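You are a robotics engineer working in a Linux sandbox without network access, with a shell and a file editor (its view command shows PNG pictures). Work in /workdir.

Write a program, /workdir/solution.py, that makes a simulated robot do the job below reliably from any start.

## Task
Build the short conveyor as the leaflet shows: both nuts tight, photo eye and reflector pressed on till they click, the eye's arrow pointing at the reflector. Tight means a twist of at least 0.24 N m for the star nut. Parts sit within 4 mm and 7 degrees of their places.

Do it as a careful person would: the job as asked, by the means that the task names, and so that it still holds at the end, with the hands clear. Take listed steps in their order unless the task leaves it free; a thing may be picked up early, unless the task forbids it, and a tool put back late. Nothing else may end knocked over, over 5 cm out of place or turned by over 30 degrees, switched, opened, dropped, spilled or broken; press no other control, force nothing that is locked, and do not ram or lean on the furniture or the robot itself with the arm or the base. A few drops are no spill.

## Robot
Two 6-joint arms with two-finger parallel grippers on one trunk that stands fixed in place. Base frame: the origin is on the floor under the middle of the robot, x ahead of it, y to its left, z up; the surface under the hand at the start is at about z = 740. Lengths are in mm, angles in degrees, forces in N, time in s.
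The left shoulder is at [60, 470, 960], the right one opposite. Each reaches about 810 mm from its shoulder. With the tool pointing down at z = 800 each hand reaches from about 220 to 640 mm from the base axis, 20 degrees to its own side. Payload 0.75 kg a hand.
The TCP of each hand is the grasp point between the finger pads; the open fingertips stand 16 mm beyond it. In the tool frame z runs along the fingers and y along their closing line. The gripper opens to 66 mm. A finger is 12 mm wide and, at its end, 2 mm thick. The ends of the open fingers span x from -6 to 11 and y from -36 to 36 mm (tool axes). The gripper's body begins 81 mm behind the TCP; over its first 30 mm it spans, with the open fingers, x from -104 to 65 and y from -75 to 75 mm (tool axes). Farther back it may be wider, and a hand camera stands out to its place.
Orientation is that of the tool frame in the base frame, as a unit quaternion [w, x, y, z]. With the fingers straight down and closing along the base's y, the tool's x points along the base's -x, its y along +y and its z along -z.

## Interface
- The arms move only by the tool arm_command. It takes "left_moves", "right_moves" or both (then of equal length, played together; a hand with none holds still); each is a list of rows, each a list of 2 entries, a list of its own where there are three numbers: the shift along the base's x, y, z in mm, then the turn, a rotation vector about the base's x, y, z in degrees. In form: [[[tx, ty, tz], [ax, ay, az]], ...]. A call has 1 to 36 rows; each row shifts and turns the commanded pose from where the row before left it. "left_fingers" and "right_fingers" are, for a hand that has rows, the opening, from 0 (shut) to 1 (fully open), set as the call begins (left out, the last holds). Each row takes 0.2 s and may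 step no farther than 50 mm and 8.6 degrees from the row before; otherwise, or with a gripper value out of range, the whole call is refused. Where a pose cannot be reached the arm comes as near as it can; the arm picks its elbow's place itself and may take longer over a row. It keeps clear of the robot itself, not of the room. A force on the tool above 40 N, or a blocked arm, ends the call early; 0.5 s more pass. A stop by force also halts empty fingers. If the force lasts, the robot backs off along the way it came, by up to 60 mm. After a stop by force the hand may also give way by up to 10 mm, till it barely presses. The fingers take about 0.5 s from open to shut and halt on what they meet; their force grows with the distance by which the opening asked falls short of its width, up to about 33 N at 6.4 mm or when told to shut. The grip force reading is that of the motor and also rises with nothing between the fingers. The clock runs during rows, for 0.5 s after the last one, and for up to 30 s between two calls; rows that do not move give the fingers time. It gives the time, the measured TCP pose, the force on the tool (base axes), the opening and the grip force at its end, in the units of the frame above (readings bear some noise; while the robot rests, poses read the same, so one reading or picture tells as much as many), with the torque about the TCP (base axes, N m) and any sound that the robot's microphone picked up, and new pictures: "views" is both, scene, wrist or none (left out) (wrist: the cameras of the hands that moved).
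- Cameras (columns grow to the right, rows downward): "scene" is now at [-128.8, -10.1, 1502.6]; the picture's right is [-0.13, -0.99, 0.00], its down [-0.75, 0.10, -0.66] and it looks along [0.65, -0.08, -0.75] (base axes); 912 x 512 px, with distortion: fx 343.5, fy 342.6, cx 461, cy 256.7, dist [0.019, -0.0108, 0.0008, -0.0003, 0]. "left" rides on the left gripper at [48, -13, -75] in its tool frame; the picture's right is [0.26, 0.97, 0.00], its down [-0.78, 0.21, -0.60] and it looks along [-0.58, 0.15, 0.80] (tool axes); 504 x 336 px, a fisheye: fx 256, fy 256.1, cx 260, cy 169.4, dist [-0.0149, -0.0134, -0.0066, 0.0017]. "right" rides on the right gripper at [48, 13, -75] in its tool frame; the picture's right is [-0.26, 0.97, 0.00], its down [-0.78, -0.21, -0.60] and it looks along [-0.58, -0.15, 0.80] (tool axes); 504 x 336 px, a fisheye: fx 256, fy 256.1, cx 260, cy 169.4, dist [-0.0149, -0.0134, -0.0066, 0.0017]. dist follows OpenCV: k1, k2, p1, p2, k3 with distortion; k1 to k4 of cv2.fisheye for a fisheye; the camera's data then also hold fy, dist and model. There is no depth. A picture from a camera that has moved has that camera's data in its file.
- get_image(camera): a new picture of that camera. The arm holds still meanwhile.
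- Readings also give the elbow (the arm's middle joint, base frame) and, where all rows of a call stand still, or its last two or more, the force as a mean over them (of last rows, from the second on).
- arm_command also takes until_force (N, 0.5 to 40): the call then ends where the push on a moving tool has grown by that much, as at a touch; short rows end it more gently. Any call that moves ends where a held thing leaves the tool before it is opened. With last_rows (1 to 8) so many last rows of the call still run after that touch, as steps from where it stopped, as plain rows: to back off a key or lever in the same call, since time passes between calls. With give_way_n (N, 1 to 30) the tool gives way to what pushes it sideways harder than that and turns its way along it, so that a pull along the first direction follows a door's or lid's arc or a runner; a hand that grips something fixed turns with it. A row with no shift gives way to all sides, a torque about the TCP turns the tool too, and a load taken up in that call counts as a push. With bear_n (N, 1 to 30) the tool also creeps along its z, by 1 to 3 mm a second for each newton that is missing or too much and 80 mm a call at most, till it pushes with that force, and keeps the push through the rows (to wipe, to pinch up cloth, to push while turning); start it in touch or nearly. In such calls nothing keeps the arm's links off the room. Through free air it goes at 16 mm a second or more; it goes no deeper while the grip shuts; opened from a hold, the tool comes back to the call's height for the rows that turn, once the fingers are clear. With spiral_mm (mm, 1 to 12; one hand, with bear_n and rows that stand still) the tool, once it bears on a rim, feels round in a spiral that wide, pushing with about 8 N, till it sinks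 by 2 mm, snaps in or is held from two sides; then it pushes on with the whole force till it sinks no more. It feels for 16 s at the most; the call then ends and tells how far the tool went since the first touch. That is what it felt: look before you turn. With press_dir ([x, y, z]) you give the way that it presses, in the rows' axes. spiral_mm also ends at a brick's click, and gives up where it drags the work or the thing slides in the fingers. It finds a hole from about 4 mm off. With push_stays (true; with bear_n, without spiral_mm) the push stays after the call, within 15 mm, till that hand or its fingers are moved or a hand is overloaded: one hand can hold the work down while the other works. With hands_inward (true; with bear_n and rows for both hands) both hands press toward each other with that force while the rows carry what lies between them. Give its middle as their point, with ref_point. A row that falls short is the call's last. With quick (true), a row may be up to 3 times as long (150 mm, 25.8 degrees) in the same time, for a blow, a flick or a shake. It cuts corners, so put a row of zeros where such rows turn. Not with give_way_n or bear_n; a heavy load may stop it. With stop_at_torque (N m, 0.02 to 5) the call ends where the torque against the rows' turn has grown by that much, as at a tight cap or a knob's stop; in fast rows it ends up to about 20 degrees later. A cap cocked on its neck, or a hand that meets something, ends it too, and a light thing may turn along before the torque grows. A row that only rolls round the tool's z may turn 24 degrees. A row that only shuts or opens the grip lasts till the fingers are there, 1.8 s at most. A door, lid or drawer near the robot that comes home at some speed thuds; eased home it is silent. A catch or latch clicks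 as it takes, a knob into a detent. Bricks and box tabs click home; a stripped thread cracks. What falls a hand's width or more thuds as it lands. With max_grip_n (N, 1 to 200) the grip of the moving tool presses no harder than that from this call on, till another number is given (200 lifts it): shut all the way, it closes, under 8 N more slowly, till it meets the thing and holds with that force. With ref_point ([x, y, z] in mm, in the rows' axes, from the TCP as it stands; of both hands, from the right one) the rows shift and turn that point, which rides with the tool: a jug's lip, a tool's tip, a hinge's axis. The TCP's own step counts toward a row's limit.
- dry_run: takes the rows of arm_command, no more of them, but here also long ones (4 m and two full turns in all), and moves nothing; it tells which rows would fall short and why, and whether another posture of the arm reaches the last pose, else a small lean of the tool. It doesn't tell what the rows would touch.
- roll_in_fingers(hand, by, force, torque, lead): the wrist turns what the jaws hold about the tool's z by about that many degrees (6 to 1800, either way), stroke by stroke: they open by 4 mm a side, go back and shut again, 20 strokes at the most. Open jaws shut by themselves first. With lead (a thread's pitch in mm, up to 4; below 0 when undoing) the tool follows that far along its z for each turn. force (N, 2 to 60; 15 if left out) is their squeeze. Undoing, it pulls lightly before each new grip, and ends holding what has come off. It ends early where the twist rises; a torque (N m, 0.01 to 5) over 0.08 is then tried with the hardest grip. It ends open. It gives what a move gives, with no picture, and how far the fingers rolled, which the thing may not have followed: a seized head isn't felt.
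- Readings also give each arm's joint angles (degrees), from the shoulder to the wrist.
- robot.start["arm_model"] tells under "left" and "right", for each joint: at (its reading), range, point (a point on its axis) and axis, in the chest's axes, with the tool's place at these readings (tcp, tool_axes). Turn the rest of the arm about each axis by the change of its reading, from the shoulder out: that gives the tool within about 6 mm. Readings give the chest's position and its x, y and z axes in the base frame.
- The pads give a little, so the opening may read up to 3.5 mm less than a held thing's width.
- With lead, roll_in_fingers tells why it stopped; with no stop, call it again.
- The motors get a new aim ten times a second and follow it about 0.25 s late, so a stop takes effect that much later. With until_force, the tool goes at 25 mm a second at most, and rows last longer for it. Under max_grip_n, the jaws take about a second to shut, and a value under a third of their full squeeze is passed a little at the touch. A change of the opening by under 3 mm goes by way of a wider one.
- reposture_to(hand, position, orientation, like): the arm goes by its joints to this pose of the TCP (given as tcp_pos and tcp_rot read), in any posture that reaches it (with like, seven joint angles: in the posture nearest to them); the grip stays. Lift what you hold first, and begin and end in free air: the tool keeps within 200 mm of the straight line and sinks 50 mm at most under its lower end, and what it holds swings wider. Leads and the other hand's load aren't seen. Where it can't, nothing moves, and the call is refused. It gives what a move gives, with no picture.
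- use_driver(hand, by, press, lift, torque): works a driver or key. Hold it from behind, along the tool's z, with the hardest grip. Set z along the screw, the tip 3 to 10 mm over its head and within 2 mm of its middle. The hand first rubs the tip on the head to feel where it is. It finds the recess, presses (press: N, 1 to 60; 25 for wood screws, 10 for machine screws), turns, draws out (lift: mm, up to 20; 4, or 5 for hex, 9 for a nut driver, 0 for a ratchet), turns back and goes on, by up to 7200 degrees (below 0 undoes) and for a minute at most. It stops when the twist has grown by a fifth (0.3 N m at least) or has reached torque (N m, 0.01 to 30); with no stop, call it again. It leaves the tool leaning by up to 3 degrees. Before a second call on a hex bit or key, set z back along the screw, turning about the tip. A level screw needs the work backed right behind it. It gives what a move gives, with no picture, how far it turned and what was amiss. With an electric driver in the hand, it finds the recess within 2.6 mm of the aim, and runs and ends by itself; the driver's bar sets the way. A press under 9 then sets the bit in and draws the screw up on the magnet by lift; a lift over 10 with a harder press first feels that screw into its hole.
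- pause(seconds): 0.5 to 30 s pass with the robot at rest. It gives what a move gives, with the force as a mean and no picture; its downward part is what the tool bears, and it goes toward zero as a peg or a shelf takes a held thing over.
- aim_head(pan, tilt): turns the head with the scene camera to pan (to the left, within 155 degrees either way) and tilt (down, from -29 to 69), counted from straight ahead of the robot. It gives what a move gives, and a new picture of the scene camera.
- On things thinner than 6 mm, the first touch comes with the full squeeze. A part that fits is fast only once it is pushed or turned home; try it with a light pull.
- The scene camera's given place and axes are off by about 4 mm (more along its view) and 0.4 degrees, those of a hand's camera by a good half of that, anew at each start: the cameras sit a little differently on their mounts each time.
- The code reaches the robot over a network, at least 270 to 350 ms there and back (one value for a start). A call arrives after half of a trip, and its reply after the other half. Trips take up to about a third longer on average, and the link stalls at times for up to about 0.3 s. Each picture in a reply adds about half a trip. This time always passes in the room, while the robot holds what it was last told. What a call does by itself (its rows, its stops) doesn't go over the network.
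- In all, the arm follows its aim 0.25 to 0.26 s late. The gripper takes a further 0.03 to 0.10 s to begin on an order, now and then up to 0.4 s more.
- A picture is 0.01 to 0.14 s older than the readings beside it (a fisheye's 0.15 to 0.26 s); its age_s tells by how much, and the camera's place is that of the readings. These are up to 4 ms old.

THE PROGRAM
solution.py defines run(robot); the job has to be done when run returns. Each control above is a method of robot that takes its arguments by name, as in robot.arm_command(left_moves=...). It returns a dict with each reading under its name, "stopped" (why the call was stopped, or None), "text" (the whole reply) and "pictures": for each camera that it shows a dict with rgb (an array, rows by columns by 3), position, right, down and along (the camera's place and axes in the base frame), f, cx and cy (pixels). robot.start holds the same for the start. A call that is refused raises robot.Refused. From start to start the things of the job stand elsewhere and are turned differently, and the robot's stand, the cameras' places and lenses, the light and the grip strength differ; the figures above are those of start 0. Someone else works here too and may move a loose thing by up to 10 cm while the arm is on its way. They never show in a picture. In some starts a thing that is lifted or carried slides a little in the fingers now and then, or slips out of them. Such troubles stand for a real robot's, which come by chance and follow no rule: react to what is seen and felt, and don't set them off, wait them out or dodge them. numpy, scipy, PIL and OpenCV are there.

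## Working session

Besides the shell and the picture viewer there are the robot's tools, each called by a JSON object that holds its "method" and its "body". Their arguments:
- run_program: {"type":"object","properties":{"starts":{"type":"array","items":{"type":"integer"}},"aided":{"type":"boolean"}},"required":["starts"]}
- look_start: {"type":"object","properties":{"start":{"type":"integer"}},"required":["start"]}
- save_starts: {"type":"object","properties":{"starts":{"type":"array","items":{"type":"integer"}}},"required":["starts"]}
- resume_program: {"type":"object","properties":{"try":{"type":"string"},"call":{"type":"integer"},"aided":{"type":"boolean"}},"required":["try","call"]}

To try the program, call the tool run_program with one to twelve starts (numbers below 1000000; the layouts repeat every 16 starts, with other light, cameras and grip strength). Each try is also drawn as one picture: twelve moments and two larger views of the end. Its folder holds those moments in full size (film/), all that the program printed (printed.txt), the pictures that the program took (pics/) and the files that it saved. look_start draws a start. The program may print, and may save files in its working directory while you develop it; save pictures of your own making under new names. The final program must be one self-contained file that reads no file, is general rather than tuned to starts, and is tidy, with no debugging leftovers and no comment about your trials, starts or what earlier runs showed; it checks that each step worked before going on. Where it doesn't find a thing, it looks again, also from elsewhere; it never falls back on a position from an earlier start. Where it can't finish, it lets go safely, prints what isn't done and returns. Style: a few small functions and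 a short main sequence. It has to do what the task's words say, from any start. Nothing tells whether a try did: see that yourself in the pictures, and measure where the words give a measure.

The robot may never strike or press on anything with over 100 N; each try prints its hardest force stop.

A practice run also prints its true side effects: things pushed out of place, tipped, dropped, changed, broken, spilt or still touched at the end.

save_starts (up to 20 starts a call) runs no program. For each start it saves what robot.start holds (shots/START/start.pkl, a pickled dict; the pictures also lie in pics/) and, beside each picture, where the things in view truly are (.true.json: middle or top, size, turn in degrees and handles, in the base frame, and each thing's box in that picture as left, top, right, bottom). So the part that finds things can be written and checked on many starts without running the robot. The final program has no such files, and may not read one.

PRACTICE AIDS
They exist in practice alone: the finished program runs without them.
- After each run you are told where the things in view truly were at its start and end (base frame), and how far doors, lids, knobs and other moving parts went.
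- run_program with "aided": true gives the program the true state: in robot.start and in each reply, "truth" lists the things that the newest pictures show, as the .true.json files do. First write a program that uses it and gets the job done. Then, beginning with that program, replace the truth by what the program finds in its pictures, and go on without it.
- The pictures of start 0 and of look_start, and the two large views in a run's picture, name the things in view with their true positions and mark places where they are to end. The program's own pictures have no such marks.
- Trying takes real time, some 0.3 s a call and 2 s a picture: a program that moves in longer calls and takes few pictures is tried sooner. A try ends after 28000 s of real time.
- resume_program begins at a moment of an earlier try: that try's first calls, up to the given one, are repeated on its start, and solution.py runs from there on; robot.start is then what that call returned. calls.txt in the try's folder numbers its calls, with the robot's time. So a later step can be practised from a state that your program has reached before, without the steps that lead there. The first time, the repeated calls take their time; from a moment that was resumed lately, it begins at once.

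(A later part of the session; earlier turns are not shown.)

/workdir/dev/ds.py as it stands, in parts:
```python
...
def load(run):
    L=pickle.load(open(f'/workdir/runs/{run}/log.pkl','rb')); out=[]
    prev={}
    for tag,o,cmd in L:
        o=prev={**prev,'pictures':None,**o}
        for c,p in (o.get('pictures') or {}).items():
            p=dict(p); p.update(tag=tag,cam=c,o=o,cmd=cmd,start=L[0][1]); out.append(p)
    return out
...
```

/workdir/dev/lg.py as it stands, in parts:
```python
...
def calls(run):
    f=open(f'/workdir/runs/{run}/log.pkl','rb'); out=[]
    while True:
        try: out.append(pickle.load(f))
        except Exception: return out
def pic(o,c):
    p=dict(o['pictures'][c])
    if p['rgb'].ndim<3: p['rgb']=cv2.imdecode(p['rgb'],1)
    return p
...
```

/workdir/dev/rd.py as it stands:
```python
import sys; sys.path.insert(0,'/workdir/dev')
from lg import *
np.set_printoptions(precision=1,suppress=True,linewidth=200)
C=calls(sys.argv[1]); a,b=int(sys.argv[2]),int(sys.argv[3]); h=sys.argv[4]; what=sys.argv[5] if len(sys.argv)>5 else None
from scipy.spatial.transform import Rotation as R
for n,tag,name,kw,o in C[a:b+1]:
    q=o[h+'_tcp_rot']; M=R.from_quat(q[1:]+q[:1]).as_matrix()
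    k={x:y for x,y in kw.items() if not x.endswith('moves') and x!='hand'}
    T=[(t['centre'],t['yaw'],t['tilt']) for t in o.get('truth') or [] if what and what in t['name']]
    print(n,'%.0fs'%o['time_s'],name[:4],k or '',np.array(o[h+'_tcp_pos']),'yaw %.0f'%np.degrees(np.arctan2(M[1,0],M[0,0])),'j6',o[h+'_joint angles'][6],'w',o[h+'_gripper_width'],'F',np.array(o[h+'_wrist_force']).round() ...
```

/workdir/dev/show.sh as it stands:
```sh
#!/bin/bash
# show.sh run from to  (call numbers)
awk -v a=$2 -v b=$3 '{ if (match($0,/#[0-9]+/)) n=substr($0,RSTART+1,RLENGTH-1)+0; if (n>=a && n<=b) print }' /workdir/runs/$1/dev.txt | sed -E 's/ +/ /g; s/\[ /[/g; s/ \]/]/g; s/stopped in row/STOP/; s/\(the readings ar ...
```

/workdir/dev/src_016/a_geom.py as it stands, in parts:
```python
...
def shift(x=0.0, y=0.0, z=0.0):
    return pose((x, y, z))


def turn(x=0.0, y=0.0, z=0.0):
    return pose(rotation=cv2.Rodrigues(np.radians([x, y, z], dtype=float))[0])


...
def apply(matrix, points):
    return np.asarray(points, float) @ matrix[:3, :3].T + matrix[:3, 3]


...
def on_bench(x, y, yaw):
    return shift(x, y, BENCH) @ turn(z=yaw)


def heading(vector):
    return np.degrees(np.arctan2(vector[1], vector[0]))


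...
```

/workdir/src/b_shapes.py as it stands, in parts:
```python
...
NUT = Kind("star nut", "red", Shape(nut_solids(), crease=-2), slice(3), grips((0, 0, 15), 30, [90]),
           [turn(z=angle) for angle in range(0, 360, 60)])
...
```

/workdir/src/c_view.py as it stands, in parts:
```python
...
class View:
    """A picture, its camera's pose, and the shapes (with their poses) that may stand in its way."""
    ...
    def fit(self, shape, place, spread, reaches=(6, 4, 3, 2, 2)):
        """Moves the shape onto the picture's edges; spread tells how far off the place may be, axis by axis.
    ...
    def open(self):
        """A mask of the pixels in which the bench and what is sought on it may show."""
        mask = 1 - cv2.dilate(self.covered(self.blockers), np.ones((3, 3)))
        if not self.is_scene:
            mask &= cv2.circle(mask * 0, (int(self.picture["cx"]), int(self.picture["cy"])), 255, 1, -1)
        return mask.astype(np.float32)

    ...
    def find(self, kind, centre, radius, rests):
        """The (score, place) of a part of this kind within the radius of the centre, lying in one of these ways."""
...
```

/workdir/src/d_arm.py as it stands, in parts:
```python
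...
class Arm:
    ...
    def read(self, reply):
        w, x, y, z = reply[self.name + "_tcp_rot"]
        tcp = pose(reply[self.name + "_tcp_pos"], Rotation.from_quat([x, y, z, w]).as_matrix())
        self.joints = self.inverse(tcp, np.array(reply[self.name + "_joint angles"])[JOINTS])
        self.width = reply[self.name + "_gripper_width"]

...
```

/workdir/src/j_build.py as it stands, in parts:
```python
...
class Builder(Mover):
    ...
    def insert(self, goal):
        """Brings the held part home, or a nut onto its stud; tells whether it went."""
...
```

```bash
cd /workdir && cat dev/lg.py dev/sol.py dev/ov.py dev/x_top.py; python3 - <<'E'
import sys; sys.path.insert(0,'dev')
from lg import *
import glob
for r in sorted(glob.glob('runs/01[5-9]_start*')):
    try: C=calls(r.split('/')[1])
    except Exception as e: continue
    seen=[]
    for n,tag,name,kw,o in C:
        for t in o.get('truth') or []:
            if 'nut' in t['name'] and t['tilt']>20 and t['centre'][2]<760 and (not seen or o['pictures'] and ('scene' not in o['pictures'])and tag=='look_at'):
                seen.append((n,tag,list(o['pictures']),t['centre'],t['tilt']))
    if seen: print(r,seen[0],[s[0] for s in seen[1:]])
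E
```

```text
import pickle,cv2,numpy as np
def calls(run):
    f=open(f'/workdir/runs/{run}/log.pkl','rb'); out=[]
    while True:
        try: out.append(pickle.load(f))
        except Exception: return out
def pic(o,c):
    p=dict(o['pictures'][c])
    if p['rgb'].ndim<3: p['rgb']=cv2.imdecode(p['rgb'],1)
    return p
def opened(o): return {**o,'pictures':{c:pic(o,c) for c in o['pictures']}}
import glob,sys,os,time,json,pickle
sys.path.insert(0,'/workdir/dev')
for _f in sorted(glob.glob('/workdir/src/[a-z]_*.py')):
    exec(compile(open(_f).read(),_f,'exec'))
from lg import *
np.set_printoptions(precision=2, suppress=True, linewidth=170)
def overlay(v,items,s=2,rot=True):
    im=cv2.resize(v.picture['rgb'][:,:,::-1],None,fx=s,fy=s,interpolation=cv2.INTER_CUBIC)
    for it in items:
        for u in v.edges(it[0],it[1])[1]: cv2.circle(im,(int((u[0]+.5)*s*16-8),int((u[1]+.5)*s*16-8)),12,it[2] if len(it)>2 else (255,0,255),-1,cv2.LINE_AA,4)
    return np.ascontiguousarray(im[::-1,::-1]) if rot and v.picture['model']=='fisheye' else im
def sheet(ims,cols,out='/tmp/a.png',scale=1):
    H=max(i.shape[0] for i in ims);W=max(i.shape[1] for i in ims)
    ims=[np.pad(i,((0,H-i.shape[0]),(0,W-i.shape[1]),(0,0))) for i in ims]
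    while len(ims)%cols: ims.append(np.zeros_like(ims[0]))
    im=np.vstack([np.hstack(ims[i:i+cols]) for i in range(0,len(ims),cols)])
    cv2.imwrite(out,cv2.resize(im,None,fx=scale,fy=scale,interpolation=cv2.INTER_AREA))
def scatter(x,y,cols,sizes,title,W=400,H=210,yr=None):
    im=np.full((H,W,3),255,np.uint8); x0,x1=x.min(),x.max()+1e-6; y0,y1=yr or (y.min(),y.max()+1e-6)
    st=10**np.floor(np.log10((y1-y0)/2)); st*=(5 if (y1-y0)/st>15 else 1)
    for g in np.arange(np.ceil(y0/st)*st,y1,st):
        v=int(H-10-(g-y0)/(y1-y0)*(H-25)); cv2.line(im,(0,v),(W,v),(220,220,220)); cv2.putText(im,f'{g:.1f}',(0,v),0,.33,(0,0,0))
    for a,b,c,s in zip(x,y,cols,sizes): cv2.circle(im,(int(30+(a-x0)/(x1-x0)*(W-40)),int(H-10-(b-y0)/(y1-y0)*(H-25))),int(s),tuple(map(int,c)),-1)
    cv2.putText(im,f'{title} x {x0:.0f}..{x1:.0f}',(40,11),0,.38,(0,0,0)); return im
# usage: ov.py run id[:crop] ...   (id = NNNN_k or NNNN for the bare picture)
import sys,pickle,glob,cv2,numpy as np
sys.path.insert(0,'/workdir/dev')
from lg import *
def sheet(ims,cols,out='/tmp/a.png'):
    H=max(i.shape[0] for i in ims);W=max(i.shape[1] for i in ims)
    ims=[np.pad(i,((0,H-i.shape[0]),(0,W-i.shape[1]),(0,0))) for i in ims]
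    while len(ims)%cols: ims.append(np.zeros_like(ims[0]))
    cv2.imwrite(out,np.vstack([np.hstack(ims[i:i+cols]) for i in range(0,len(ims),cols)]))
ims=[];run=None;s=1.3;cols=2;crop=None;cache={};gain=1
for a in sys.argv[1:]:
    if 'start' in a: run=a; C=cache.setdefault(run,calls(run)); continue
    if a.startswith('s='): s=float(a[2:]); continue
    if a.startswith('g='): gain=float(a[2:]); continue
    if a.startswith('c='): cols=int(a[2:]); continue
    if a.startswith('crop='): crop=[int(x) for x in a[5:].split(',')] if a[5:] else None; continue
    n=int(a.split('_')[0].rstrip('lr')); o=C[n][4]
    cam=[c for c in o['pictures'] if a[-1] not in 'lr' or c[0]==a[-1]][0]; p=pic(o,cam)
    im=cv2.resize(np.uint8(np.clip(p['rgb'][:,:,::-1]*float(gain),0,255)),None,fx=s,fy=s,interpolation=cv2.INTER_CUBIC)
    lab=a
    fs=sorted(glob.glob(f'/workdir/runs/{run}/ov/{n:04d}_{a.split("_")[1]}.pkl')) if '_' in a else []
    for f,col in zip(fs,[(255,0,255),(255,255,0),(0,255,0),(0,128,255)]*3):
        d=pickle.load(open(f,'rb')); lab+=f' {d[3]:.2f}'
        for u in d[5]: cv2.circle(im,(int((u[0]+.5)*s*16-8),int((u[1]+.5)*s*16-8)),9,col,-1,cv2.LINE_AA,4)
    if cam!='scene': im=np.ascontiguousarray(im[::-1,::-1])
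    if crop: im=np.ascontiguousarray(im[int(crop[1]*s):int(crop[3]*s),int(crop[0]*s):int(crop[2]*s)])
    cv2.putText(im,run[-7:]+' '+lab,(4,14),0,.45,(0,255,255)); ims.append(im)
sheet(ims,min(cols,len(ims)))

_S=int(_os.getcwd().split('start')[-1]); _gr=Builder.get_ready
def _gr2(self,pan):
    _gr(self,pan)
    kind={114:BAR,115:STOP}.get(_S)
    if kind:
        seat=[s for s in SEATS if s.kind is kind][0]; way=self.layout.way_to_stand()
        part=self.layout.nearest(self.layout.parts,seat,way); plan=self.pick(part,seat,way)
        spot=plan.spot if plan.spot is not None else part.place
        self.put_down(spot@shift(z=10)@(turn(x=46) if kind is BAR else turn(y=30)))
        part.place=spot
Builder.get_ready=_gr2
runs/019_start107 (98, 'let_go', [], [413.0, 479.0, 753.0], 37) [103, 105, 121, 123, 193, 195, 224, 227, 262, 265, 327, 329, 363, 365, 393, 395, 426, 429, 464, 466, 553, 555, 561, 563, 569, 571, 577, 579, 585, 587, 593, 595, 601, 603]
runs/019_start111 (194, 'travel', [], [350.0, -399.0, 753.0], 37) [200, 202, 204, 234, 236, 238, 268, 271, 314, 316, 342, 345, 377, 379, 407, 409, 443, 445, 476, 478]
```

```bash
cd /workdir && python3 dev/ov.py s=1.8 c=3 crop=130,30,380,260 019_start107 553 555 95 019_start111 476 478 485
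```

```text
(no output)
```

View /tmp/a.png

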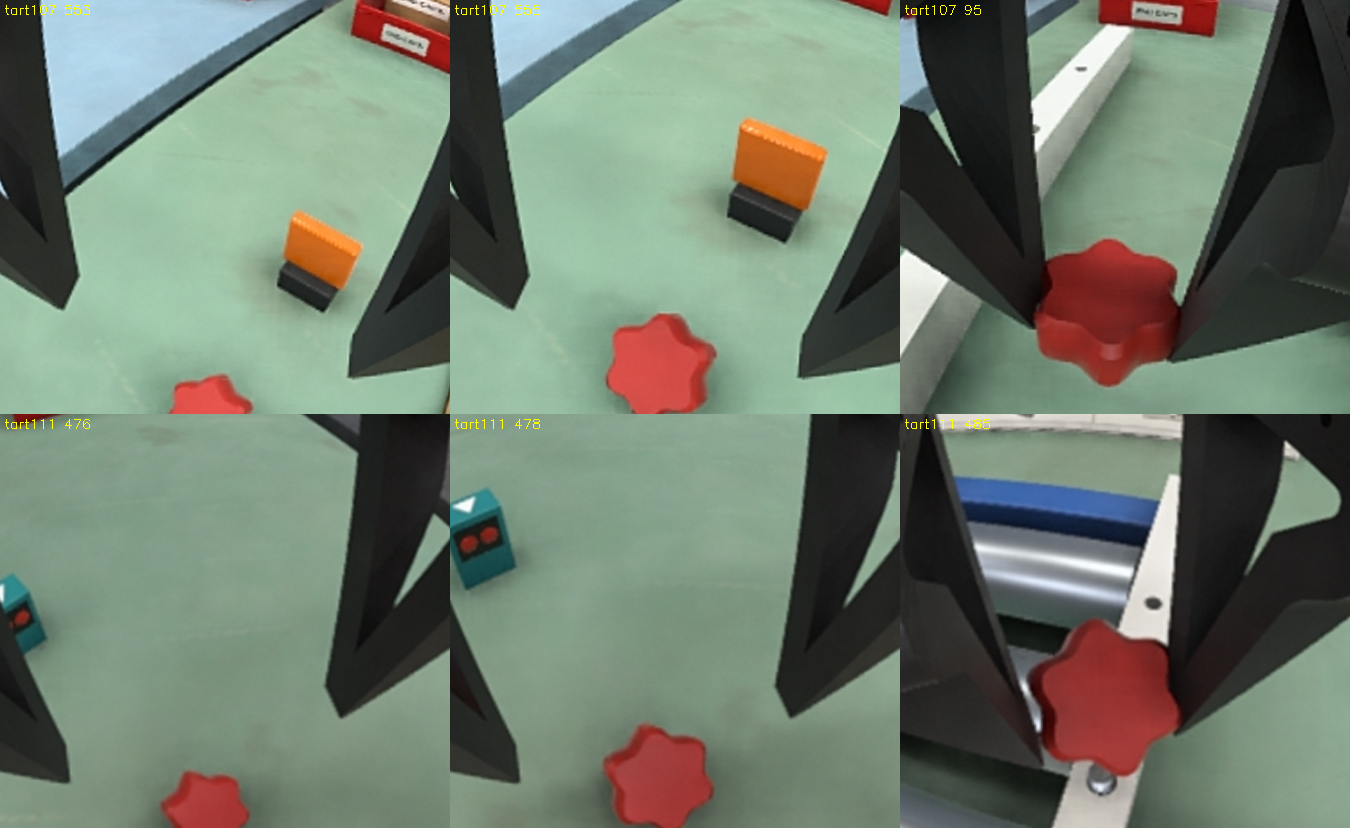

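```bash
cd /workdir && for r in runs/019_start*; do grep -B3 "T star nut" $r/dev.txt | grep -A3 look_in_hand | grep "fit.*_0 " | awk '{printf "%s:%s ", $2,$3}'; echo $r; done; python3 dev/ov.py s=3.3 c=4 crop=190,145,295,265 019_start107 95_0 95_8 555_0 019_start111 478_0 019_start100 $(grep -B3 "T star nut" runs/019_start100/dev.txt | grep -A3 look_in_hand | grep "fit.*_0 " | awk '{printf "%s ", $2}' | cut -d' ' -f1-4)
```

```text
0098_0:0.98 0495_0:0.85 0499_0:0.86 0588_0:0.85 0592_0:0.82 runs/019_start100
0096_0:0.73 0113_0:0.62 0431_0:0.59 0435_0:0.67 0518_0:0.70 0522_0:0.71 runs/019_start102
0093_0:0.64 0110_0:0.77 0536_0:0.68 0540_0:0.70 0629_0:0.93 0633_0:0.93 0638_0:0.94 runs/019_start103
0084_0:0.86 0101_0:0.90 0483_0:0.71 0487_0:0.67 0565_0:0.88 0569_0:0.83 runs/019_start105
0473_0:0.67 0477_0:0.70 runs/019_start107
0078_0:0.61 0098_0:0.84 0503_0:0.61 0507_0:0.76 0600_0:0.87 0604_0:0.96 0609_0:0.96 runs/019_start108
0118_0:0.81 0139_0:0.50 0567_0:0.72 0655_0:0.69 0659_0:0.80 runs/019_start110
0076_0:0.80 0489_0:0.43 0592_0:0.54 0616_0:0.73 runs/019_start111
0078_0:0.74 0097_0:0.76 0484_0:0.76 0488_0:0.77 0493_0:0.80 0584_0:0.67 0588_0:0.57 runs/019_start114
0105_0:0.91 0125_0:0.85 0530_0:0.74 0535_0:0.73 0620_0:0.80 0624_0:0.85 runs/019_start115
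0103_0:0.87 0120_0:0.48 0453_0:0.49 0457_0:0.42 0536_0:0.70 0540_0:0.74 runs/019_start6
0074_0:0.88 0091_0:0.87 0447_0:0.87 0451_0:0.88 0528_0:0.79 0532_0:0.83 runs/019_start8
```

View /tmp/a.png

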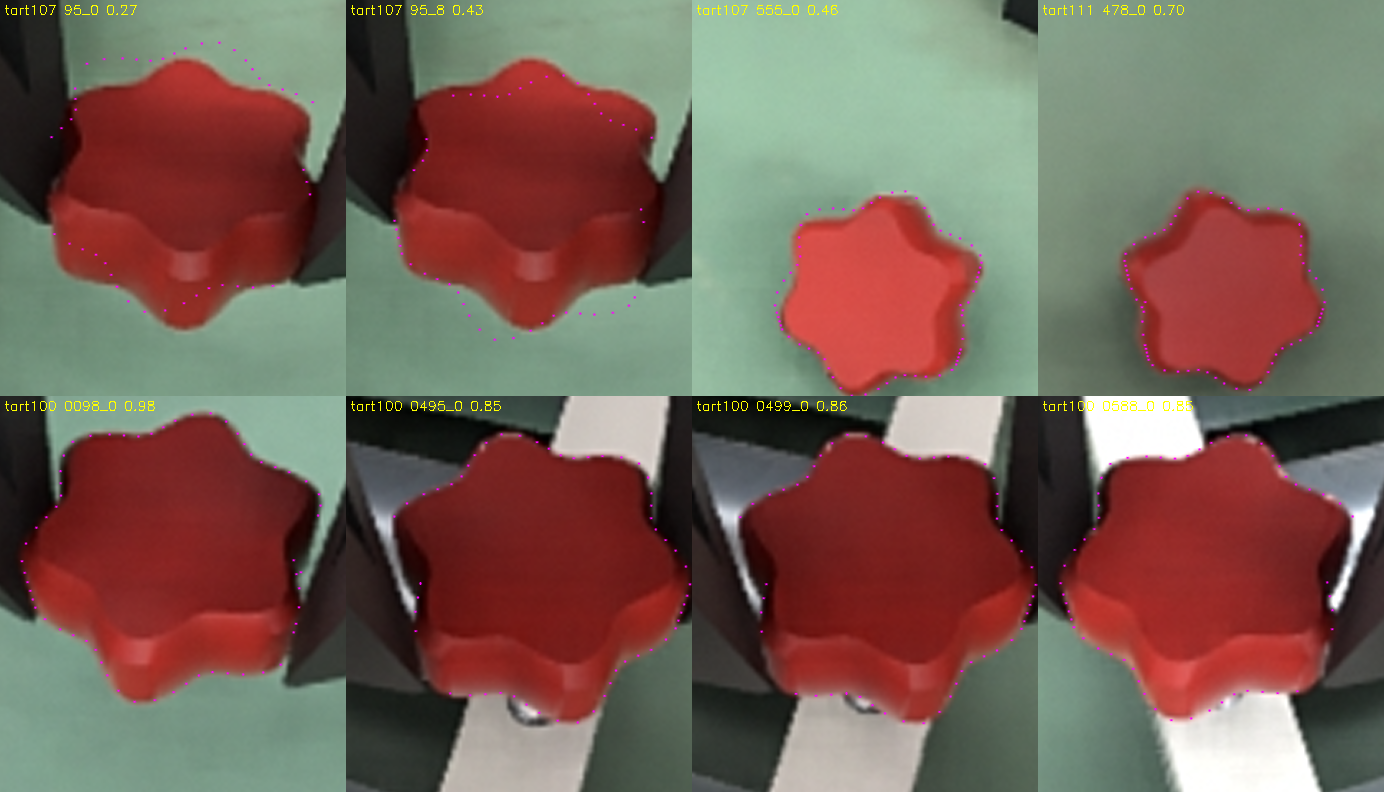

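```bash
cd /workdir && cat > dev/t60.py <<'E'
exec(open('/workdir/dev/sol.py').read())
ims=[]
def rest(t): return shift(z=-apply(t,NUT.shape.corners)[:,2].min())@t
for run,ns in (('019_start107',(553,555,563)),('019_start111',(476,478))):
    C=calls(run)
    for n in ns:
        cam,place,P,sc,tag,_=pickle.load(open(f'/workdir/runs/{run}/ov/{n:04d}_0.pkl','rb'))
        o=C[n][4]; v=View(pic(o,list(o['pictures'])[0]),cam)
        mid=apply(P,(0,0,15)); res=[]
        for name,t in [('up',turn()),('y37',turn(y=37)),('y50',turn(y=50)),('x37',turn(x=37)),('x45',turn(x=45))]:
            r=rest(t); r=shift(*-apply(r,(0,0,15))[:2])@r
            b=max((v.fit(NUT.shape,on_bench(*mid[:2],a)@r,(5,5,2,.5,.5,4),(8,6,4,3,2,2)) for a in range(0,360,15)),key=first)
            res.append(b); f=v.fit(NUT.shape,b[1],(5,5,5,20,20,20),(3,2,2,2))
            print(run,n,name,'%.2f'%b[0],'axis dir %.0f'%heading(b[1][:3,2]),'centre',apply(b[1],(0,0,10)),'free %.2f tilt %.0f'%(f[0],np.degrees(np.arccos(f[1][2,2]))))
        print([t for t in o['truth'] if 'nut' in t['name'] and t['tilt']>20][0]['centre'])
E
python3 dev/t60.py
```

```text
019_start107 553 up 0.66 axis dir -109 centre [404.37 480.66 749.8 ] free 0.75 tilt 6
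019_start107 553 y37 0.66 axis dir 165 centre [406.78 479.87 751.66] free 0.89 tilt 39
019_start107 553 y50 0.57 axis dir -135 centre [406.53 482.34 751.85] free 0.61 tilt 50
019_start107 553 x37 0.65 axis dir 135 centre [405.84 478.93 752.16] free 0.71 tilt 37
019_start107 553 x45 0.58 axis dir -165 centre [407.06 481.25 752.23] free 0.62 tilt 46
[413.0, 479.0, 753.0]
019_start107 555 up 0.48 axis dir -66 centre [405.06 480.59 749.89] free 0.61 tilt 6
019_start107 555 y37 0.60 axis dir 165 centre [407.21 479.67 751.25] free 0.96 tilt 38
019_start107 555 y50 0.57 axis dir 163 centre [407.87 479.8  751.67] free 0.81 tilt 47
019_start107 555 x37 0.57 axis dir -91 centre [404.16 482.58 751.91] free 0.73 tilt 40
019_start107 555 x45 0.68 axis dir -91 centre [404.26 482.82 752.3 ] free 0.75 tilt 43
[413.0, 479.0, 753.0]
019_start107 563 up 0.60 axis dir -70 centre [405.06 480.62 749.84] free 0.72 tilt 6
019_start107 563 y37 0.56 axis dir 165 centre [407.22 479.6  751.27] free 0.91 tilt 38
019_start107 563 y50 0.57 axis dir 164 centre [407.78 479.82 751.73] free 0.67 tilt 47
019_start107 563 x37 0.53 axis dir -45 centre [403.47 482.75 752.43] free 0.56 tilt 35
019_start107 563 x45 0.64 axis dir -91 centre [404.28 482.8  752.22] free 0.66 tilt 42
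[413.0, 479.0, 753.0]
019_start111 476 up 0.74 axis dir 78 centre [ 344.09 -396.77  750.09] free 0.87 tilt 5
019_start111 476 y37 0.68 axis dir 150 centre [ 346.31 -397.97  752.2 ] free 0.63 tilt 35
019_start111 476 y50 0.57 axis dir 150 centre [ 346.93 -398.24  752.15] free 0.60 tilt 48
019_start111 476 x37 0.91 axis dir -179 centre [ 346.69 -396.86  752.02] free 0.96 tilt 37
019_start111 476 x45 0.89 axis dir -179 centre [ 347.13 -396.92  752.34] free 0.91 tilt 42
[350.0, -399.0, 753.0]
019_start111 478 up 0.71 axis dir 166 centre [ 344.79 -397.53  750.06] free 0.76 tilt 6
019_start111 478 y37 0.67 axis dir 150 centre [ 346.96 -398.88  752.15] free 0.84 tilt 30
019_start111 478 y50 0.58 axis dir 149 centre [ 347.31 -399.07  752.09] free 0.68 tilt 50
019_start111 478 x37 0.77 axis dir -179 centre [ 347.25 -397.34  752.13] free 0.90 tilt 34
019_start111 478 x45 0.68 axis dir -179 centre [ 347.79 -397.34  752.29] free 0.83 tilt 42
[350.0, -399.0, 753.0]
```

```bash
cd /workdir && dev/show.sh 019_start115 34 52 140 | head -50; python3 dev/rd.py 019_start115 38 44 right stop | cut -c1-200
```

```text
 >put_down #34 t141 [570. -420. 750. 150. 30.]
 >travel #34 t141 right [576.6 -359.9 822.1 35.8 49.9]
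 . #35 z108 err [-1.1 -0.7 -3.3 0. 0.1 -0.3] F [4. 1. -11.] w 19.6 Mz 0.3 
 . #36 z108 err [0.1 4.1 -1.8 -0. 0.6 0.4] F [-26. -12. 2.] w 19.8 Mz 0.24 
 . #37 z82 err [-0.9 -1.1 1.7 -0.2 -0.3 -0.3] F [4. 3. 3.] w 19.8 Mz -0.15 
 >look_in_hand #37 t150
 fit 0038_0 0.64 [1.1 -0.1 0.5 -0.1 0.6 -0.1]
 fit 0038_1 0.66 [1.3 0.1 0.4 -0.3 0.9 -0.2]
 T end stop est-true [-7.1 -5.1 -1.] yaw 149.9 true 152 tilt 30 [563. -409. 807.]
 . #39 z65 err [0.2 -1.1 -3.5 -0.2 0. -0.2] F [-26. -14. 3.] w 19.8 Mz 0.29 
 . #40 z52 err [-1.1 -0.7 -1.6 -0.1 0.3 -0.2] F [-24. -12. 5.] w 19.8 Mz -0.1 
 >let_go #40 t154 right 56
 !let_go STOP 5 (right hand): the force on the tool passed its limit at 40 N 
 !put_down STOP 5 (right hand): the force on the tool passed its limit at 40 N 
 !step STOP 5 (right hand): the force on the tool passed its limit at 40 N 
>step #42 t158 1
 >draw_back #42 t158
 >let_go #42 t158 right 66
 !let_go STOP 3 (right hand): the force on the tool passed its limit at 40 N 
 !draw_back STOP 3 (right hand): the force on the tool passed its limit at 40 N 
 !step STOP 3 (right hand): the force on the tool passed its limit at 40 N 
>step #44 t161 2
 >draw_back #44 t161
 >let_go #44 t161 right 66
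 !let_go STOP 4 (right hand): the force on the tool passed its limit at 40 N 
 !draw_back STOP 4 (right hand): the force on the tool passed its limit at 40 N 
 !step STOP 4 (right hand): the force on the tool passed its limit at 40 N 
>step #46 t165 3
 >draw_back #46 t165
 >let_go #46 t165 right 66
 !let_go STOP 3 (right hand): the force on the tool passed its limit at 40 N 
 !draw_back STOP 3 (right hand): the force on the tool passed its limit at 40 N 
 !step STOP 3 (right hand): the force on the tool passed its limit at 40 N 
>step #48 t168 4
 >draw_back #48 t168
 >let_go #48 t168 right 66
 !let_go STOP 3 (right hand): the force on the tool passed its limit at 40 N 
 !draw_back STOP 3 (right hand): the force on the tool passed its limit at 40 N 
 !step STOP 3 (right hand): the force on the tool passed its limit at 40 N 
>step #50 t171 5
 >draw_back #50 t171
 >let_go #50 t171 right 66
 . #52 z184 err [-13. -9.8 -2.6 1.2 -0.3 0.1] F [0. -1. -7.] w 65.5 Mz -0.02 
 >travel #52 t174 right [200. -564. 1050. 160. 0.]
38 151s arm_ {'views': 'wrist'} [ 578.3 -355.4  816.3] yaw 36 j6 163.8 w 19.8 F [3. 2. 3.] Mz -0.18 [([563.0, -409.0, 807.0], 152.0, 30)] 
39 153s arm_  [ 579.6 -354.9  794.5] yaw 36 j6 164.1 w 19.8 F [-26. -14.   3.] Mz 0.29 [([564.0, -409.0, 786.0], 152.0, 30)] 
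40 154s arm_  [ 578.2 -354.5  783.4] yaw 36 j6 164.6 w 19.8 F [-24. -12.   5.] Mz -0.1 [([562.0, -409.0, 774.0], 152.0, 30)] 
41 156s arm_ {'right_fingers': 0.8484848484848485} [ 578.4 -354.3  783.2] yaw 36 j6 164.7 w 55.8 F [-12.  -6.   3.] Mz -0.15 [([556.0, -405.0, 766.0], 152.0, 50)] 
42 158s arm_  [ 580.8 -328.2  814.8] yaw 36 j6 162.3 w 55.7 F [14.  9.  0.] Mz -0.18 [([565.0, -406.0, 750.0], 143.0, 90)] 
43 160s arm_ {'right_fingers': 1.0} [ 580.7 -328.4  814.7] yaw 35 j6 162.3 w 65.5 F [-6. -3.  1.] Mz -0.1 [([565.0, -406.0, 750.0], 143.0, 90)] 
44 161s arm_  [ 583.3 -321.3  831.2] yaw 36 j6 161.4 w 65.5 F [15. 10.  0.] Mz -0.17 [([565.0, -406.0, 750.0], 143.0, 90)] 
```

```bash
cd /workdir && f(){ sed -n $2p runs/$1/dev.txt | sed -E 's/ +/ /g; s/\[ /[/g; s/ \]/]/g' | grep -vE "^ (>travel|<look|!|>look_at_frame)" | cut -c1-140; }; f 019_start105 1405,1458; echo; f 019_start114 1165,1182
```

```text
 . #682 z138 err [-0.2 0.3 -0.6 -0.3 0.2 0.2] F [0. 0. -7.] w 18.8 Mz 0.04 
 . #683 z138 err [-1.3 1.1 1.7 -0.1 0.5 -0.2] F [7. 16. -3.] w 18.8 Mz -0.06 
 . #684 z123 err [0.3 -0.6 -0.5 -0. -0.2 0.1] F [2. 3. 4.] w 18.8 Mz 0.0 
 >look_in_hand #684 t1744
 fit 0685_0 0.85 [0. -0. -0. -0. 0. 0.]
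 T photo eye est-true [5.2 0.7 0.3] yaw -179.1 true -179 tilt 2 [250. -80. 848.]
 fit 0685_1 0.37 [-0.6 0.5 0. -0. -0. -0.1]
 . #686 z116 err [0.1 -0.1 -0.5 0. -0.2 0.] F [2. 4. 5.] w 18.8 Mz 0.06 
 . #687 z111 err [0.5 0.6 -0.3 0.3 -0.1 0.2] F [1. 2. 6.] w 18.8 Mz 0.0 
 . #688 z108 err [1. 0.7 -0.9 0.4 -0.1 -0.] F [2. 4. 6.] w 18.8 Mz 0.07 
 <line_up [252.6 -77.7 835. -179.3 1.9]
 >insert #688 t1749 [252.6 -77.7 835. -179.3 1.9]
 >work_in #688 t1749 [252.6 -77.7 839. -179.3 1.9]
 >lower #688 t1749 [252.6 -77.7 839. -179.3 1.9]
 . #689 z100 err [1.1 -0.2 -0.4 0.1 -0.3 0.] F [2. 2. 6.] w 18.8 Mz 0.0 
 <lower True
 <work_in True
 ~ #690 heard: snap
 ~ #691 stopped in row 2 (right hand): the force on the tool changed by as much as was asked; the commanded pose now lies on the row's line,
 p #691 20 z94.3 d [0.7 -0.3 -5.5] F [1.66, -0.84, 19.51] went None snap 
 <insert True
 >let_go #691 t1753 right 30
 . #693 z139 err [1.3 3.4 8.4 0.9 -0.4 -0.] F [0. -1. -8.] w 29.9 Mz 0.04 
 >confirm #693 t1758 seat10
 >look_at_seat #693 t1758 45
 fit 0695_0 0.74 [-2.6 -0. 0.6 -0.5 -0.6 -0.1]
 fit 0695_1 0.77 [-3. 0.2 -3.7 -0.3 -0.4 -0.1]
 T frame est-true [0.3 0.8 3.3] yaw -179.4 true -179 tilt 1 [365. 30. 780.]
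 fit 0695_2 0.49 [0.5 -0.2 -0.3 -0.4 0.9 -0.1]
 verdict False
 T photo eye est-true [1.1 0.8 5.1] yaw -179.4 true -180 tilt 1 [251. -79. 821.]
 >look_at_seat #695 t1760 80
 . #696 z179 err [1.3 3.9 3.7 0.8 -0.4 -0.1] F [-1. -1. -7.] w 65.6 Mz -0.02 
 fit 0698_0 0.68 [2.1 -0.3 -0.9 -0.4 -0.8 -0.]
 T frame est-true [2. 0.6 1.1] yaw -179.4 true -179 tilt 1 [365. 30. 780.]
 fit 0698_2 0.53 [0.8 0.3 -0. 0.4 0.6 -0.2]
 verdict False
 T photo eye est-true [2.5 0.8 2.2] yaw -179.4 true -180 tilt 1 [251. -79. 821.]
 >close_in #698 t1764 right [250.7 -78. 839.8 -179.4 1.5] 30
 . #699 z128 err [1.3 2.5 3. 0.3 -0.2 0.1] F [3. 2. 6.] w 29.8 Mz -0.04 
 . #700 z128 err [0. 0.4 -1.5 -0.1 -0. 0.1] F [1. 2. 5.] w 29.8 Mz 0.04 
 . #701 z110 err [0.2 -0.5 -1.2 -0.1 0.1 -0.] F [0. 3. 5.] w 29.8 Mz 0.09 
 . #702 z100 err [-0. -0.4 -0.7 -0.1 0.1 -0.1] F [1. 3. 6.] w 29.8 Mz 0.06 
 >shut #702 t1770 

 >survey #563 t1489 0
 >find_frame #564 t1490 
 fit 0564_0 0.79 [-1.3 -0.3 0.2 -0. -0.2 -0.7]
 >carry #564 t1490 star nut[395. 390. 740. -90. 0.] seat8 
 >pick #564 t1490 star nut[395. 390. 740. -90. 0.] seat8 
 . #565 z114 err [-1. -0.4 3.9 0.1 -0.9 0.2] F [-11. 3. 2.] w 65.9 Mz 0.05 
 >look_at #565 t1495 left star nut[395. 390. 740. -90. 0.]
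 fit 0566_0 0.82 [-0.1 -0.1 -0.5 0. -0. 0.2]
 T star nut est-true [-10.1 2.9 -0.5] yaw -89.8 true -31 tilt 0 [405. 387. 750.]
 . #567 z68 err [1.9 -1.4 0.2 0.3 0. -0.2] F [3. -2. 6.] w 65.9 Mz -0.07 
 >look_at #567 t1498 left star nut[394.9 389.9 739.5 -89.8 0.]
 fit 0568_0 0.55 [-0.4 0.3 -0.9 0. -0. 0.2]
```

```bash
cd /workdir && f(){ sed -n $2p runs/$1/dev.txt | sed -E 's/ +/ /g; s/\[ /[/g; s/ \]/]/g' | grep -vE "^ (>travel|<look|!|>look_at_frame|.outlook|>look_in|>insert|>lower)" | cut -c1-110; }; f 019_start100 425,475; echo ...;  f 019_start100 535,610 | grep -E "T |lift|<lower|<insert|>step|>let"
```

```text
 >pick #226 t579 plain roller[360.4 277.4 768.8 20.4 0.] seat1 
 . #227 z126 err [0.1 1.3 0.8 -0.2 -0.1 0.1] F [-10. 6. 3.] w 66.0 Mz -0.06 
 >look_at #227 t587 left plain roller[360.4 277.4 768.8 20.4 0.]
 fit 0228_0 0.95 [-1. 2.9 -0.8 0. 0. -1.]
 T plain roller est-true [-0.5 0.3 -1.] yaw 19.4 true 20 tilt 90 [360. 280. 769.]
 . #229 z96 err [-0.8 -2.1 1.2 0. 0.1 -0.4] F [2. -0. 6.] w 66.0 Mz -0.09 
 . #230 z81 err [-1.3 -2.2 0.2 0.1 -0. -0.3] F [2. -1. 7.] w 66.0 Mz -0.13 
 >look_at #230 t591 left plain roller[359.5 280.3 768. 19.4 0.]
 fit 0231_0 0.98 [0.4 -1. 0.4 -0. -0. -0.1]
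 T plain roller est-true [-0.2 -0.7 -0.6] yaw 19.4 true 20 tilt 90 [360. 280. 769.]
 >close_in #231 t592 left [359.3 280.7 777.3 109.4 10.] 64
 . #232 z65 err [0.6 0. -0.1 0.1 0.2 -0.1] F [-9. 4. 5.] w 66.0 Mz -0.12 
 . #233 z47 err [1. -1.3 -1.1 -0.2 -0.1 0.] F [2. -0. 7.] w 66.0 Mz 0.02 
 . #234 z37 err [0.2 0.3 -0.1 -0.1 -0.1 0.2] F [1. 0. 7.] w 66.0 Mz -0.11 
 >shut #234 t596 
 <pick plan(3.7 left g5 [359.3 280.7 777.3 109.4 10.] None)
 >fit #235 t598 seat1
 >line_up #235 t598 [-114. 0. 43. 0. 42.] 34
 . #236 z112 err [-0. 0.7 -4. -0. 0.3 -0.2] F [1. 0. -15.] w 47.4 Mz 0.1 
 . #237 z129 err [-0.9 -1.5 -2.5 -0.2 0. -0.] F [-10. 10. 2.] w 47.4 Mz 0.32 
 fit 0238_0 0.92 [-0.1 -0.1 -0.7 0. 0.1 0.1]
 T plain roller est-true [0.6 -1.2 0.3] yaw -178.5 true 1 tilt 90 [499. 132. 860.]
 fit 0238_1 0.87 [1.6 -0.4 0.2 -0.1 0. -0.]
 T frame est-true [0.2 -2.5 0.2] yaw -178.6 true -179 tilt 0 [388. 52. 782.]
 . #239 z113 err [1.6 -0.1 -0.7 -0.1 -0.2 -0.2] F [-10. 15. -0.] w 47.4 Mz -0.27 
 . #240 z98 err [-0.2 0.9 -1.6 0.1 0.3 0.5] F [2. -2. 3.] w 47.4 Mz 0.34 
 fit 0241_0 0.84 [0.1 -0. -0.1 -0. -0. -0.]
 T plain roller est-true [0.4 -0.8 0.9] yaw -178.4 true 2 tilt 90 [501. 54. 829.]
 fit 0241_1 0.71 [-0.2 -0. -0.1 0. 0. -0.]
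 . #242 z91 err [-0.9 -0.1 -1.1 -0. 0.1 -0.5] F [1. -2. 2.] w 47.4 Mz 0.31 
 . #243 z86 err [0.9 1.2 -1. 0. 0.1 0.1] F [-10. 14. 2.] w 47.4 Mz -0.2 
 . #244 z83 err [0.2 -0.9 0.4 0. -0.1 0.1] F [-10. 13. 2.] w 47.4 Mz 0.37 
 <line_up [496.6 53.9 788.9 84.6 43.]
 . #245 z76 err [-1.1 -1.5 2.8 -0.7 0. 0.1] F [-0. -1. 3.] w 47.4 Mz 0.25 
 . #246 z72 err [2.1 -1.2 3.3 -0.8 -0.2 0.1] F [-10. 11. 6.] w 47.7 Mz 0.37 
 . #247 z68 err [2.7 1.1 2.8 -0.8 -0.3 0.9] F [0. 2. 7.] w 47.6 Mz 0.0 
 . #248 z64 err [3.1 1.1 6.9 -0.5 -0.5 0.6] F [0. 1. 12.] w 47.6 Mz 0.64 
 . #249 z64 err [3.7 0.8 6.7 -0.5 -0.4 0.2] F [-1. 4. 16.] w 47.6 Mz 0.72 
 <lower False
...
 T plain roller est-true [0.4 -0.7 0.3] yaw -178.8 true 2 tilt 90 [499. 55. 832.]
 <lower False
 <insert False
>step #282 t670 1
 T plain roller est-true [0.2 0.1 1.3] yaw -178.1 true 2 tilt 90 [502. 93. 836.]
 T frame est-true [-0.8 -1.8 1.3] yaw -178.6 true -179 tilt 0 [388. 52. 782.]
 T plain roller est-true [-0.6 -0.2 0.6] yaw -177.7 true 2 tilt 90 [503. 52. 835.]
 <lower True
 T plain roller est-true [-0.6 -0.2 1.3] yaw -179.5 true 3 tilt 89 [501. 56. 780.]
 lift -1.5
 <insert True
 >let_go #299 t693 left 58
 T frame est-true [-0.7 -1.8 1.] yaw -178.5 true -179 tilt 0 [388. 52. 782.]
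 lift -0.9
 T plain roller est-true [0.3 -2.7 2.1] yaw -178.4 true 1 tilt 90 [501. 56. 778.]
```

```bash
cd /workdir && for r in "244 250" "259 266" "275 281" "292 299"; do python3 dev/rd.py 019_start100 $r left "plain roller" | python3 -c "
import sys,re
for l in sys.stdin:
    m=re.findall(r'\(\[(\d+)\.0, (-?\d+)\.0, (\d+)\.0\], (\S+), (\d+)\)',l); print(l.split('j6')[0][:60], l[l.find('F ['):l.find('Mz')+8], [x for x in m if int(x[1])<120 and int(x[0])>450])"; echo; done; sed -n 1177,1215p runs/019_start114/dev.txt | grep -E "fit|T star" | cut -c1-100; python3 dev/ov.py s=1.3 c=2 019_start114 568_0 019_start105 698_2
```

```text
244 616s arm_  [499.2  55.8 823.1] yaw 88  F [-10.  13.   2.] Mz 0.37  [('502', '52', '817', '2.0', '90')]
245 617s arm_  [497.9  55.2 818.9] yaw 87  F [-0. -1.  3.] Mz 0.25  [('501', '51', '812', '0.0', '91')]
246 618s arm_  [501.1  55.5 815.2] yaw 88  F [-10.  11.   6.] Mz 0.37  [('504', '52', '809', '-5.0', '94')]
247 620s arm_  [501.7  57.8 811.1] yaw 88  F [0. 2. 7.] Mz 0.0 [ [('504', '54', '805', '-10.0', '97')]
248 621s arm_  [502.1  57.8 811. ] yaw 88  F [ 0.  1. 12.] Mz 0.64  [('504', '54', '805', '-11.0', '97')]
249 622s arm_  [502.7  57.5 810.7] yaw 88  F [-1.  4. 16.] Mz 0.72  [('505', '54', '805', '-11.0', '97')]
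250 625s arm_  [492.9  57.2 839.3] yaw 86  F [  6.  -8. -13.] Mz -0.29 [('495', '54', '834', '-14.0', '97')]

259 638s arm_  [498.4  55.2 821.5] yaw 93  F [-11.  15.   1.] Mz 0.32  [('502', '53', '815', '1.0', '90')]
260 639s arm_  [500.1  56.6 812.9] yaw 94  F [-1.  1.  2.] Mz 0.08  [('503', '54', '806', '1.0', '90')]
261 640s arm_  [500.4  54.8 805.3] yaw 94  F [-11.  16.   3.] Mz 0.21  [('503', '53', '799', '1.0', '90')]
262 642s arm_  [500.3  55.1 799.8] yaw 94  F [-7.  9.  5.] Mz 0.21  [('503', '53', '793', '1.0', '90')]
263 643s arm_  [500.8  54.7 799.8] yaw 94  F [-2.  0. 10.] Mz 0.54  [('504', '52', '794', '1.0', '90')]
264 644s arm_  [501.4  54.2 799.2] yaw 94  F [-14.  15.  16.] Mz 0.15  [('504', '52', '793', '1.0', '90')]
265 647s arm_  [500.7  53.9 836.9] yaw 93  F [ 11. -16. -12.] Mz 0.22  [('503', '52', '831', '2.0', '89')]
266 648s arm_  [498.9  55.2 848.6] yaw 93  F [  3.  -4. -12.] Mz -0.29 [('502', '53', '843', '2.0', '89')]

275 660s arm_  [498.8  57.4 822.3] yaw 93  F [-11.  16.   1.] Mz -0.22 [('501', '55', '816', '2.0', '90')]
276 661s arm_  [499.3  55.1 821.8] yaw 93  F [-10.  17.   2.] Mz -0.26 [('502', '53', '816', '2.0', '90')]
277 662s arm_  [500.2  54.8 816.2] yaw 94  F [ 1. -1.  2.] Mz 0.31  [('503', '53', '810', '2.0', '90')]
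278 663s arm_  [499.2  55.4 808.1] yaw 93  F [ 2. -3.  2.] Mz 0.29  [('502', '53', '802', '1.0', '90')]
279 664s arm_  [499.2  54.3 801.7] yaw 93  F [-12.  15.   3.] Mz 0.18  [('502', '52', '796', '1.0', '90')]
280 666s arm_  [500.7  54.3 798.9] yaw 94  F [-4.  2.  7.] Mz 0.49  [('503', '53', '793', '1.0', '91')]
281 667s arm_  [500.7  54.6 798.2] yaw 94  F [-1. -2. 11.] Mz 0.7 [ [('503', '53', '792', '1.0', '91')]

292 684s arm_  [499.4  54.4 827.2] yaw 93  F [-11.  14.   3.] Mz 0.32  [('502', '52', '821', '2.0', '90')]
293 685s arm_  [499.2  54.8 823.4] yaw 93  F [ 1. -2.  2.] Mz 0.35  [('502', '53', '817', '2.0', '90')]
294 687s arm_  [498.8  55.7 815.1] yaw 93  F [-1.  2.  3.] Mz 0.34  [('501', '54', '809', '2.0', '89')]
295 688s arm_  [498.8  54.2 807.6] yaw 93  F [-12.  17.   4.] Mz 0.23  [('502', '52', '801', '2.0', '90')]
296 689s arm_  [499.6  54.2 802. ] yaw 93  F [-10.  14.   4.] Mz 0.3 [ [('502', '52', '796', '1.0', '90')]
297 691s arm_  [498.9  54.8 797.8] yaw 93  F [-4.  6.  3.] Mz 0.03  [('502', '53', '792', '0.0', '91')]
298 692s arm_  [498.2  57.8 786.4] yaw 93  F [-7. 15.  2.] Mz -0.12 [('501', '56', '780', '3.0', '89')]
299 693s arm_ {'views': 'wrist'} [498.2  57.7 786.2] yaw 93  F [-6. 13.  2.] Mz -0.21 [('501', '56', '780', '3.0', '89')]

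    fit 0568_0 0.55 [-0.4  0.3 -0.9  0.  -0.   0.2]
   fit 0572_0 0.77 [-2.1  0.4  0.1 -0.  -0.1 -0.7]
    fit 0574_0 0.79 [ 0.4  0.1 -0.4  0.  -0.   0.2]
    T star nut est-true [-9.8  2.9 -0.9] yaw -89.6 true -31 tilt 0 [405. 387. 750.]
    fit 0576_0 0.83 [-0.1  0.4 -0.9  0.   0.   0. ]
    T star nut est-true [-9.8  3.3 -1.8] yaw -89.6 true -31 tilt 0 [405. 387. 750.]
  >fit #581 t1527 seat8
```

View /tmp/a.png

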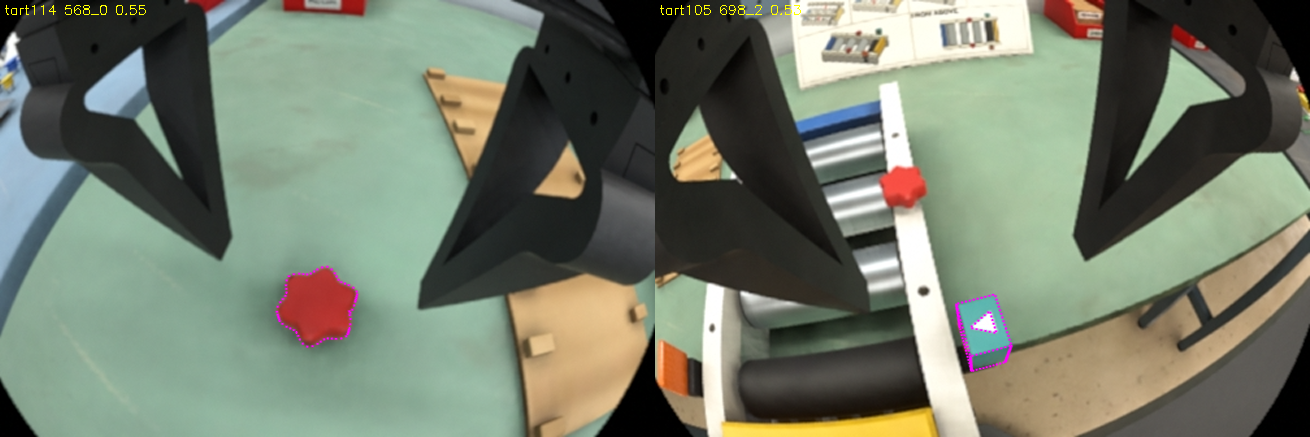

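```bash
cd /workdir; df -h . | tail -1; sed -i "s#\[r.split('/')\[-1\] for r in glob.glob('/workdir/runs/01\[69\]_start\*')\]#[r.split('/')[-2] for r in glob.glob('/workdir/runs/01[69]_start*/log.pkl')]#" dev/t61.py && time python3 dev/t61.py "(5,5,4,3,3,10)" | sed 's/np.float64//g'
```

```text
/dev/vda        252G  4.2G   78G   6% /
142 up pct [0.2  0.56 0.84 0.94] tip-up [-0.12 -0.12 -0.11 -0.1  -0.08  0.08  0.12  0.17] dz [-2.9 -1.8 -1.2 -0.7  0.4]
[((0.59), (0.46), (-0.3), 89, '016_start101', 592), ((0.49), (0.57), (0.4), 119, '016_start100', 636), ((0.41), (0.53), (0.4), -91, '016_start110', 557), ((0.2), (0.37), (-0.3), -149, '016_start110', 559), ((0.58), (0.43), (-1.5), 61, '016_start110', 576)]
[((0.64), (0.87), (-0.7), 176), ((0.48), (0.94), (-1.2), 175), ((0.68), (0.85), (-0.5), 175), ((0.55), (0.89), (-0.4), 175), ((0.68), (0.96), (0.3), -178), ((0.68), (0.8), (0.2), -179)]
real	0m18.945s
user	0m35.311s
sys	0m0.787s
```

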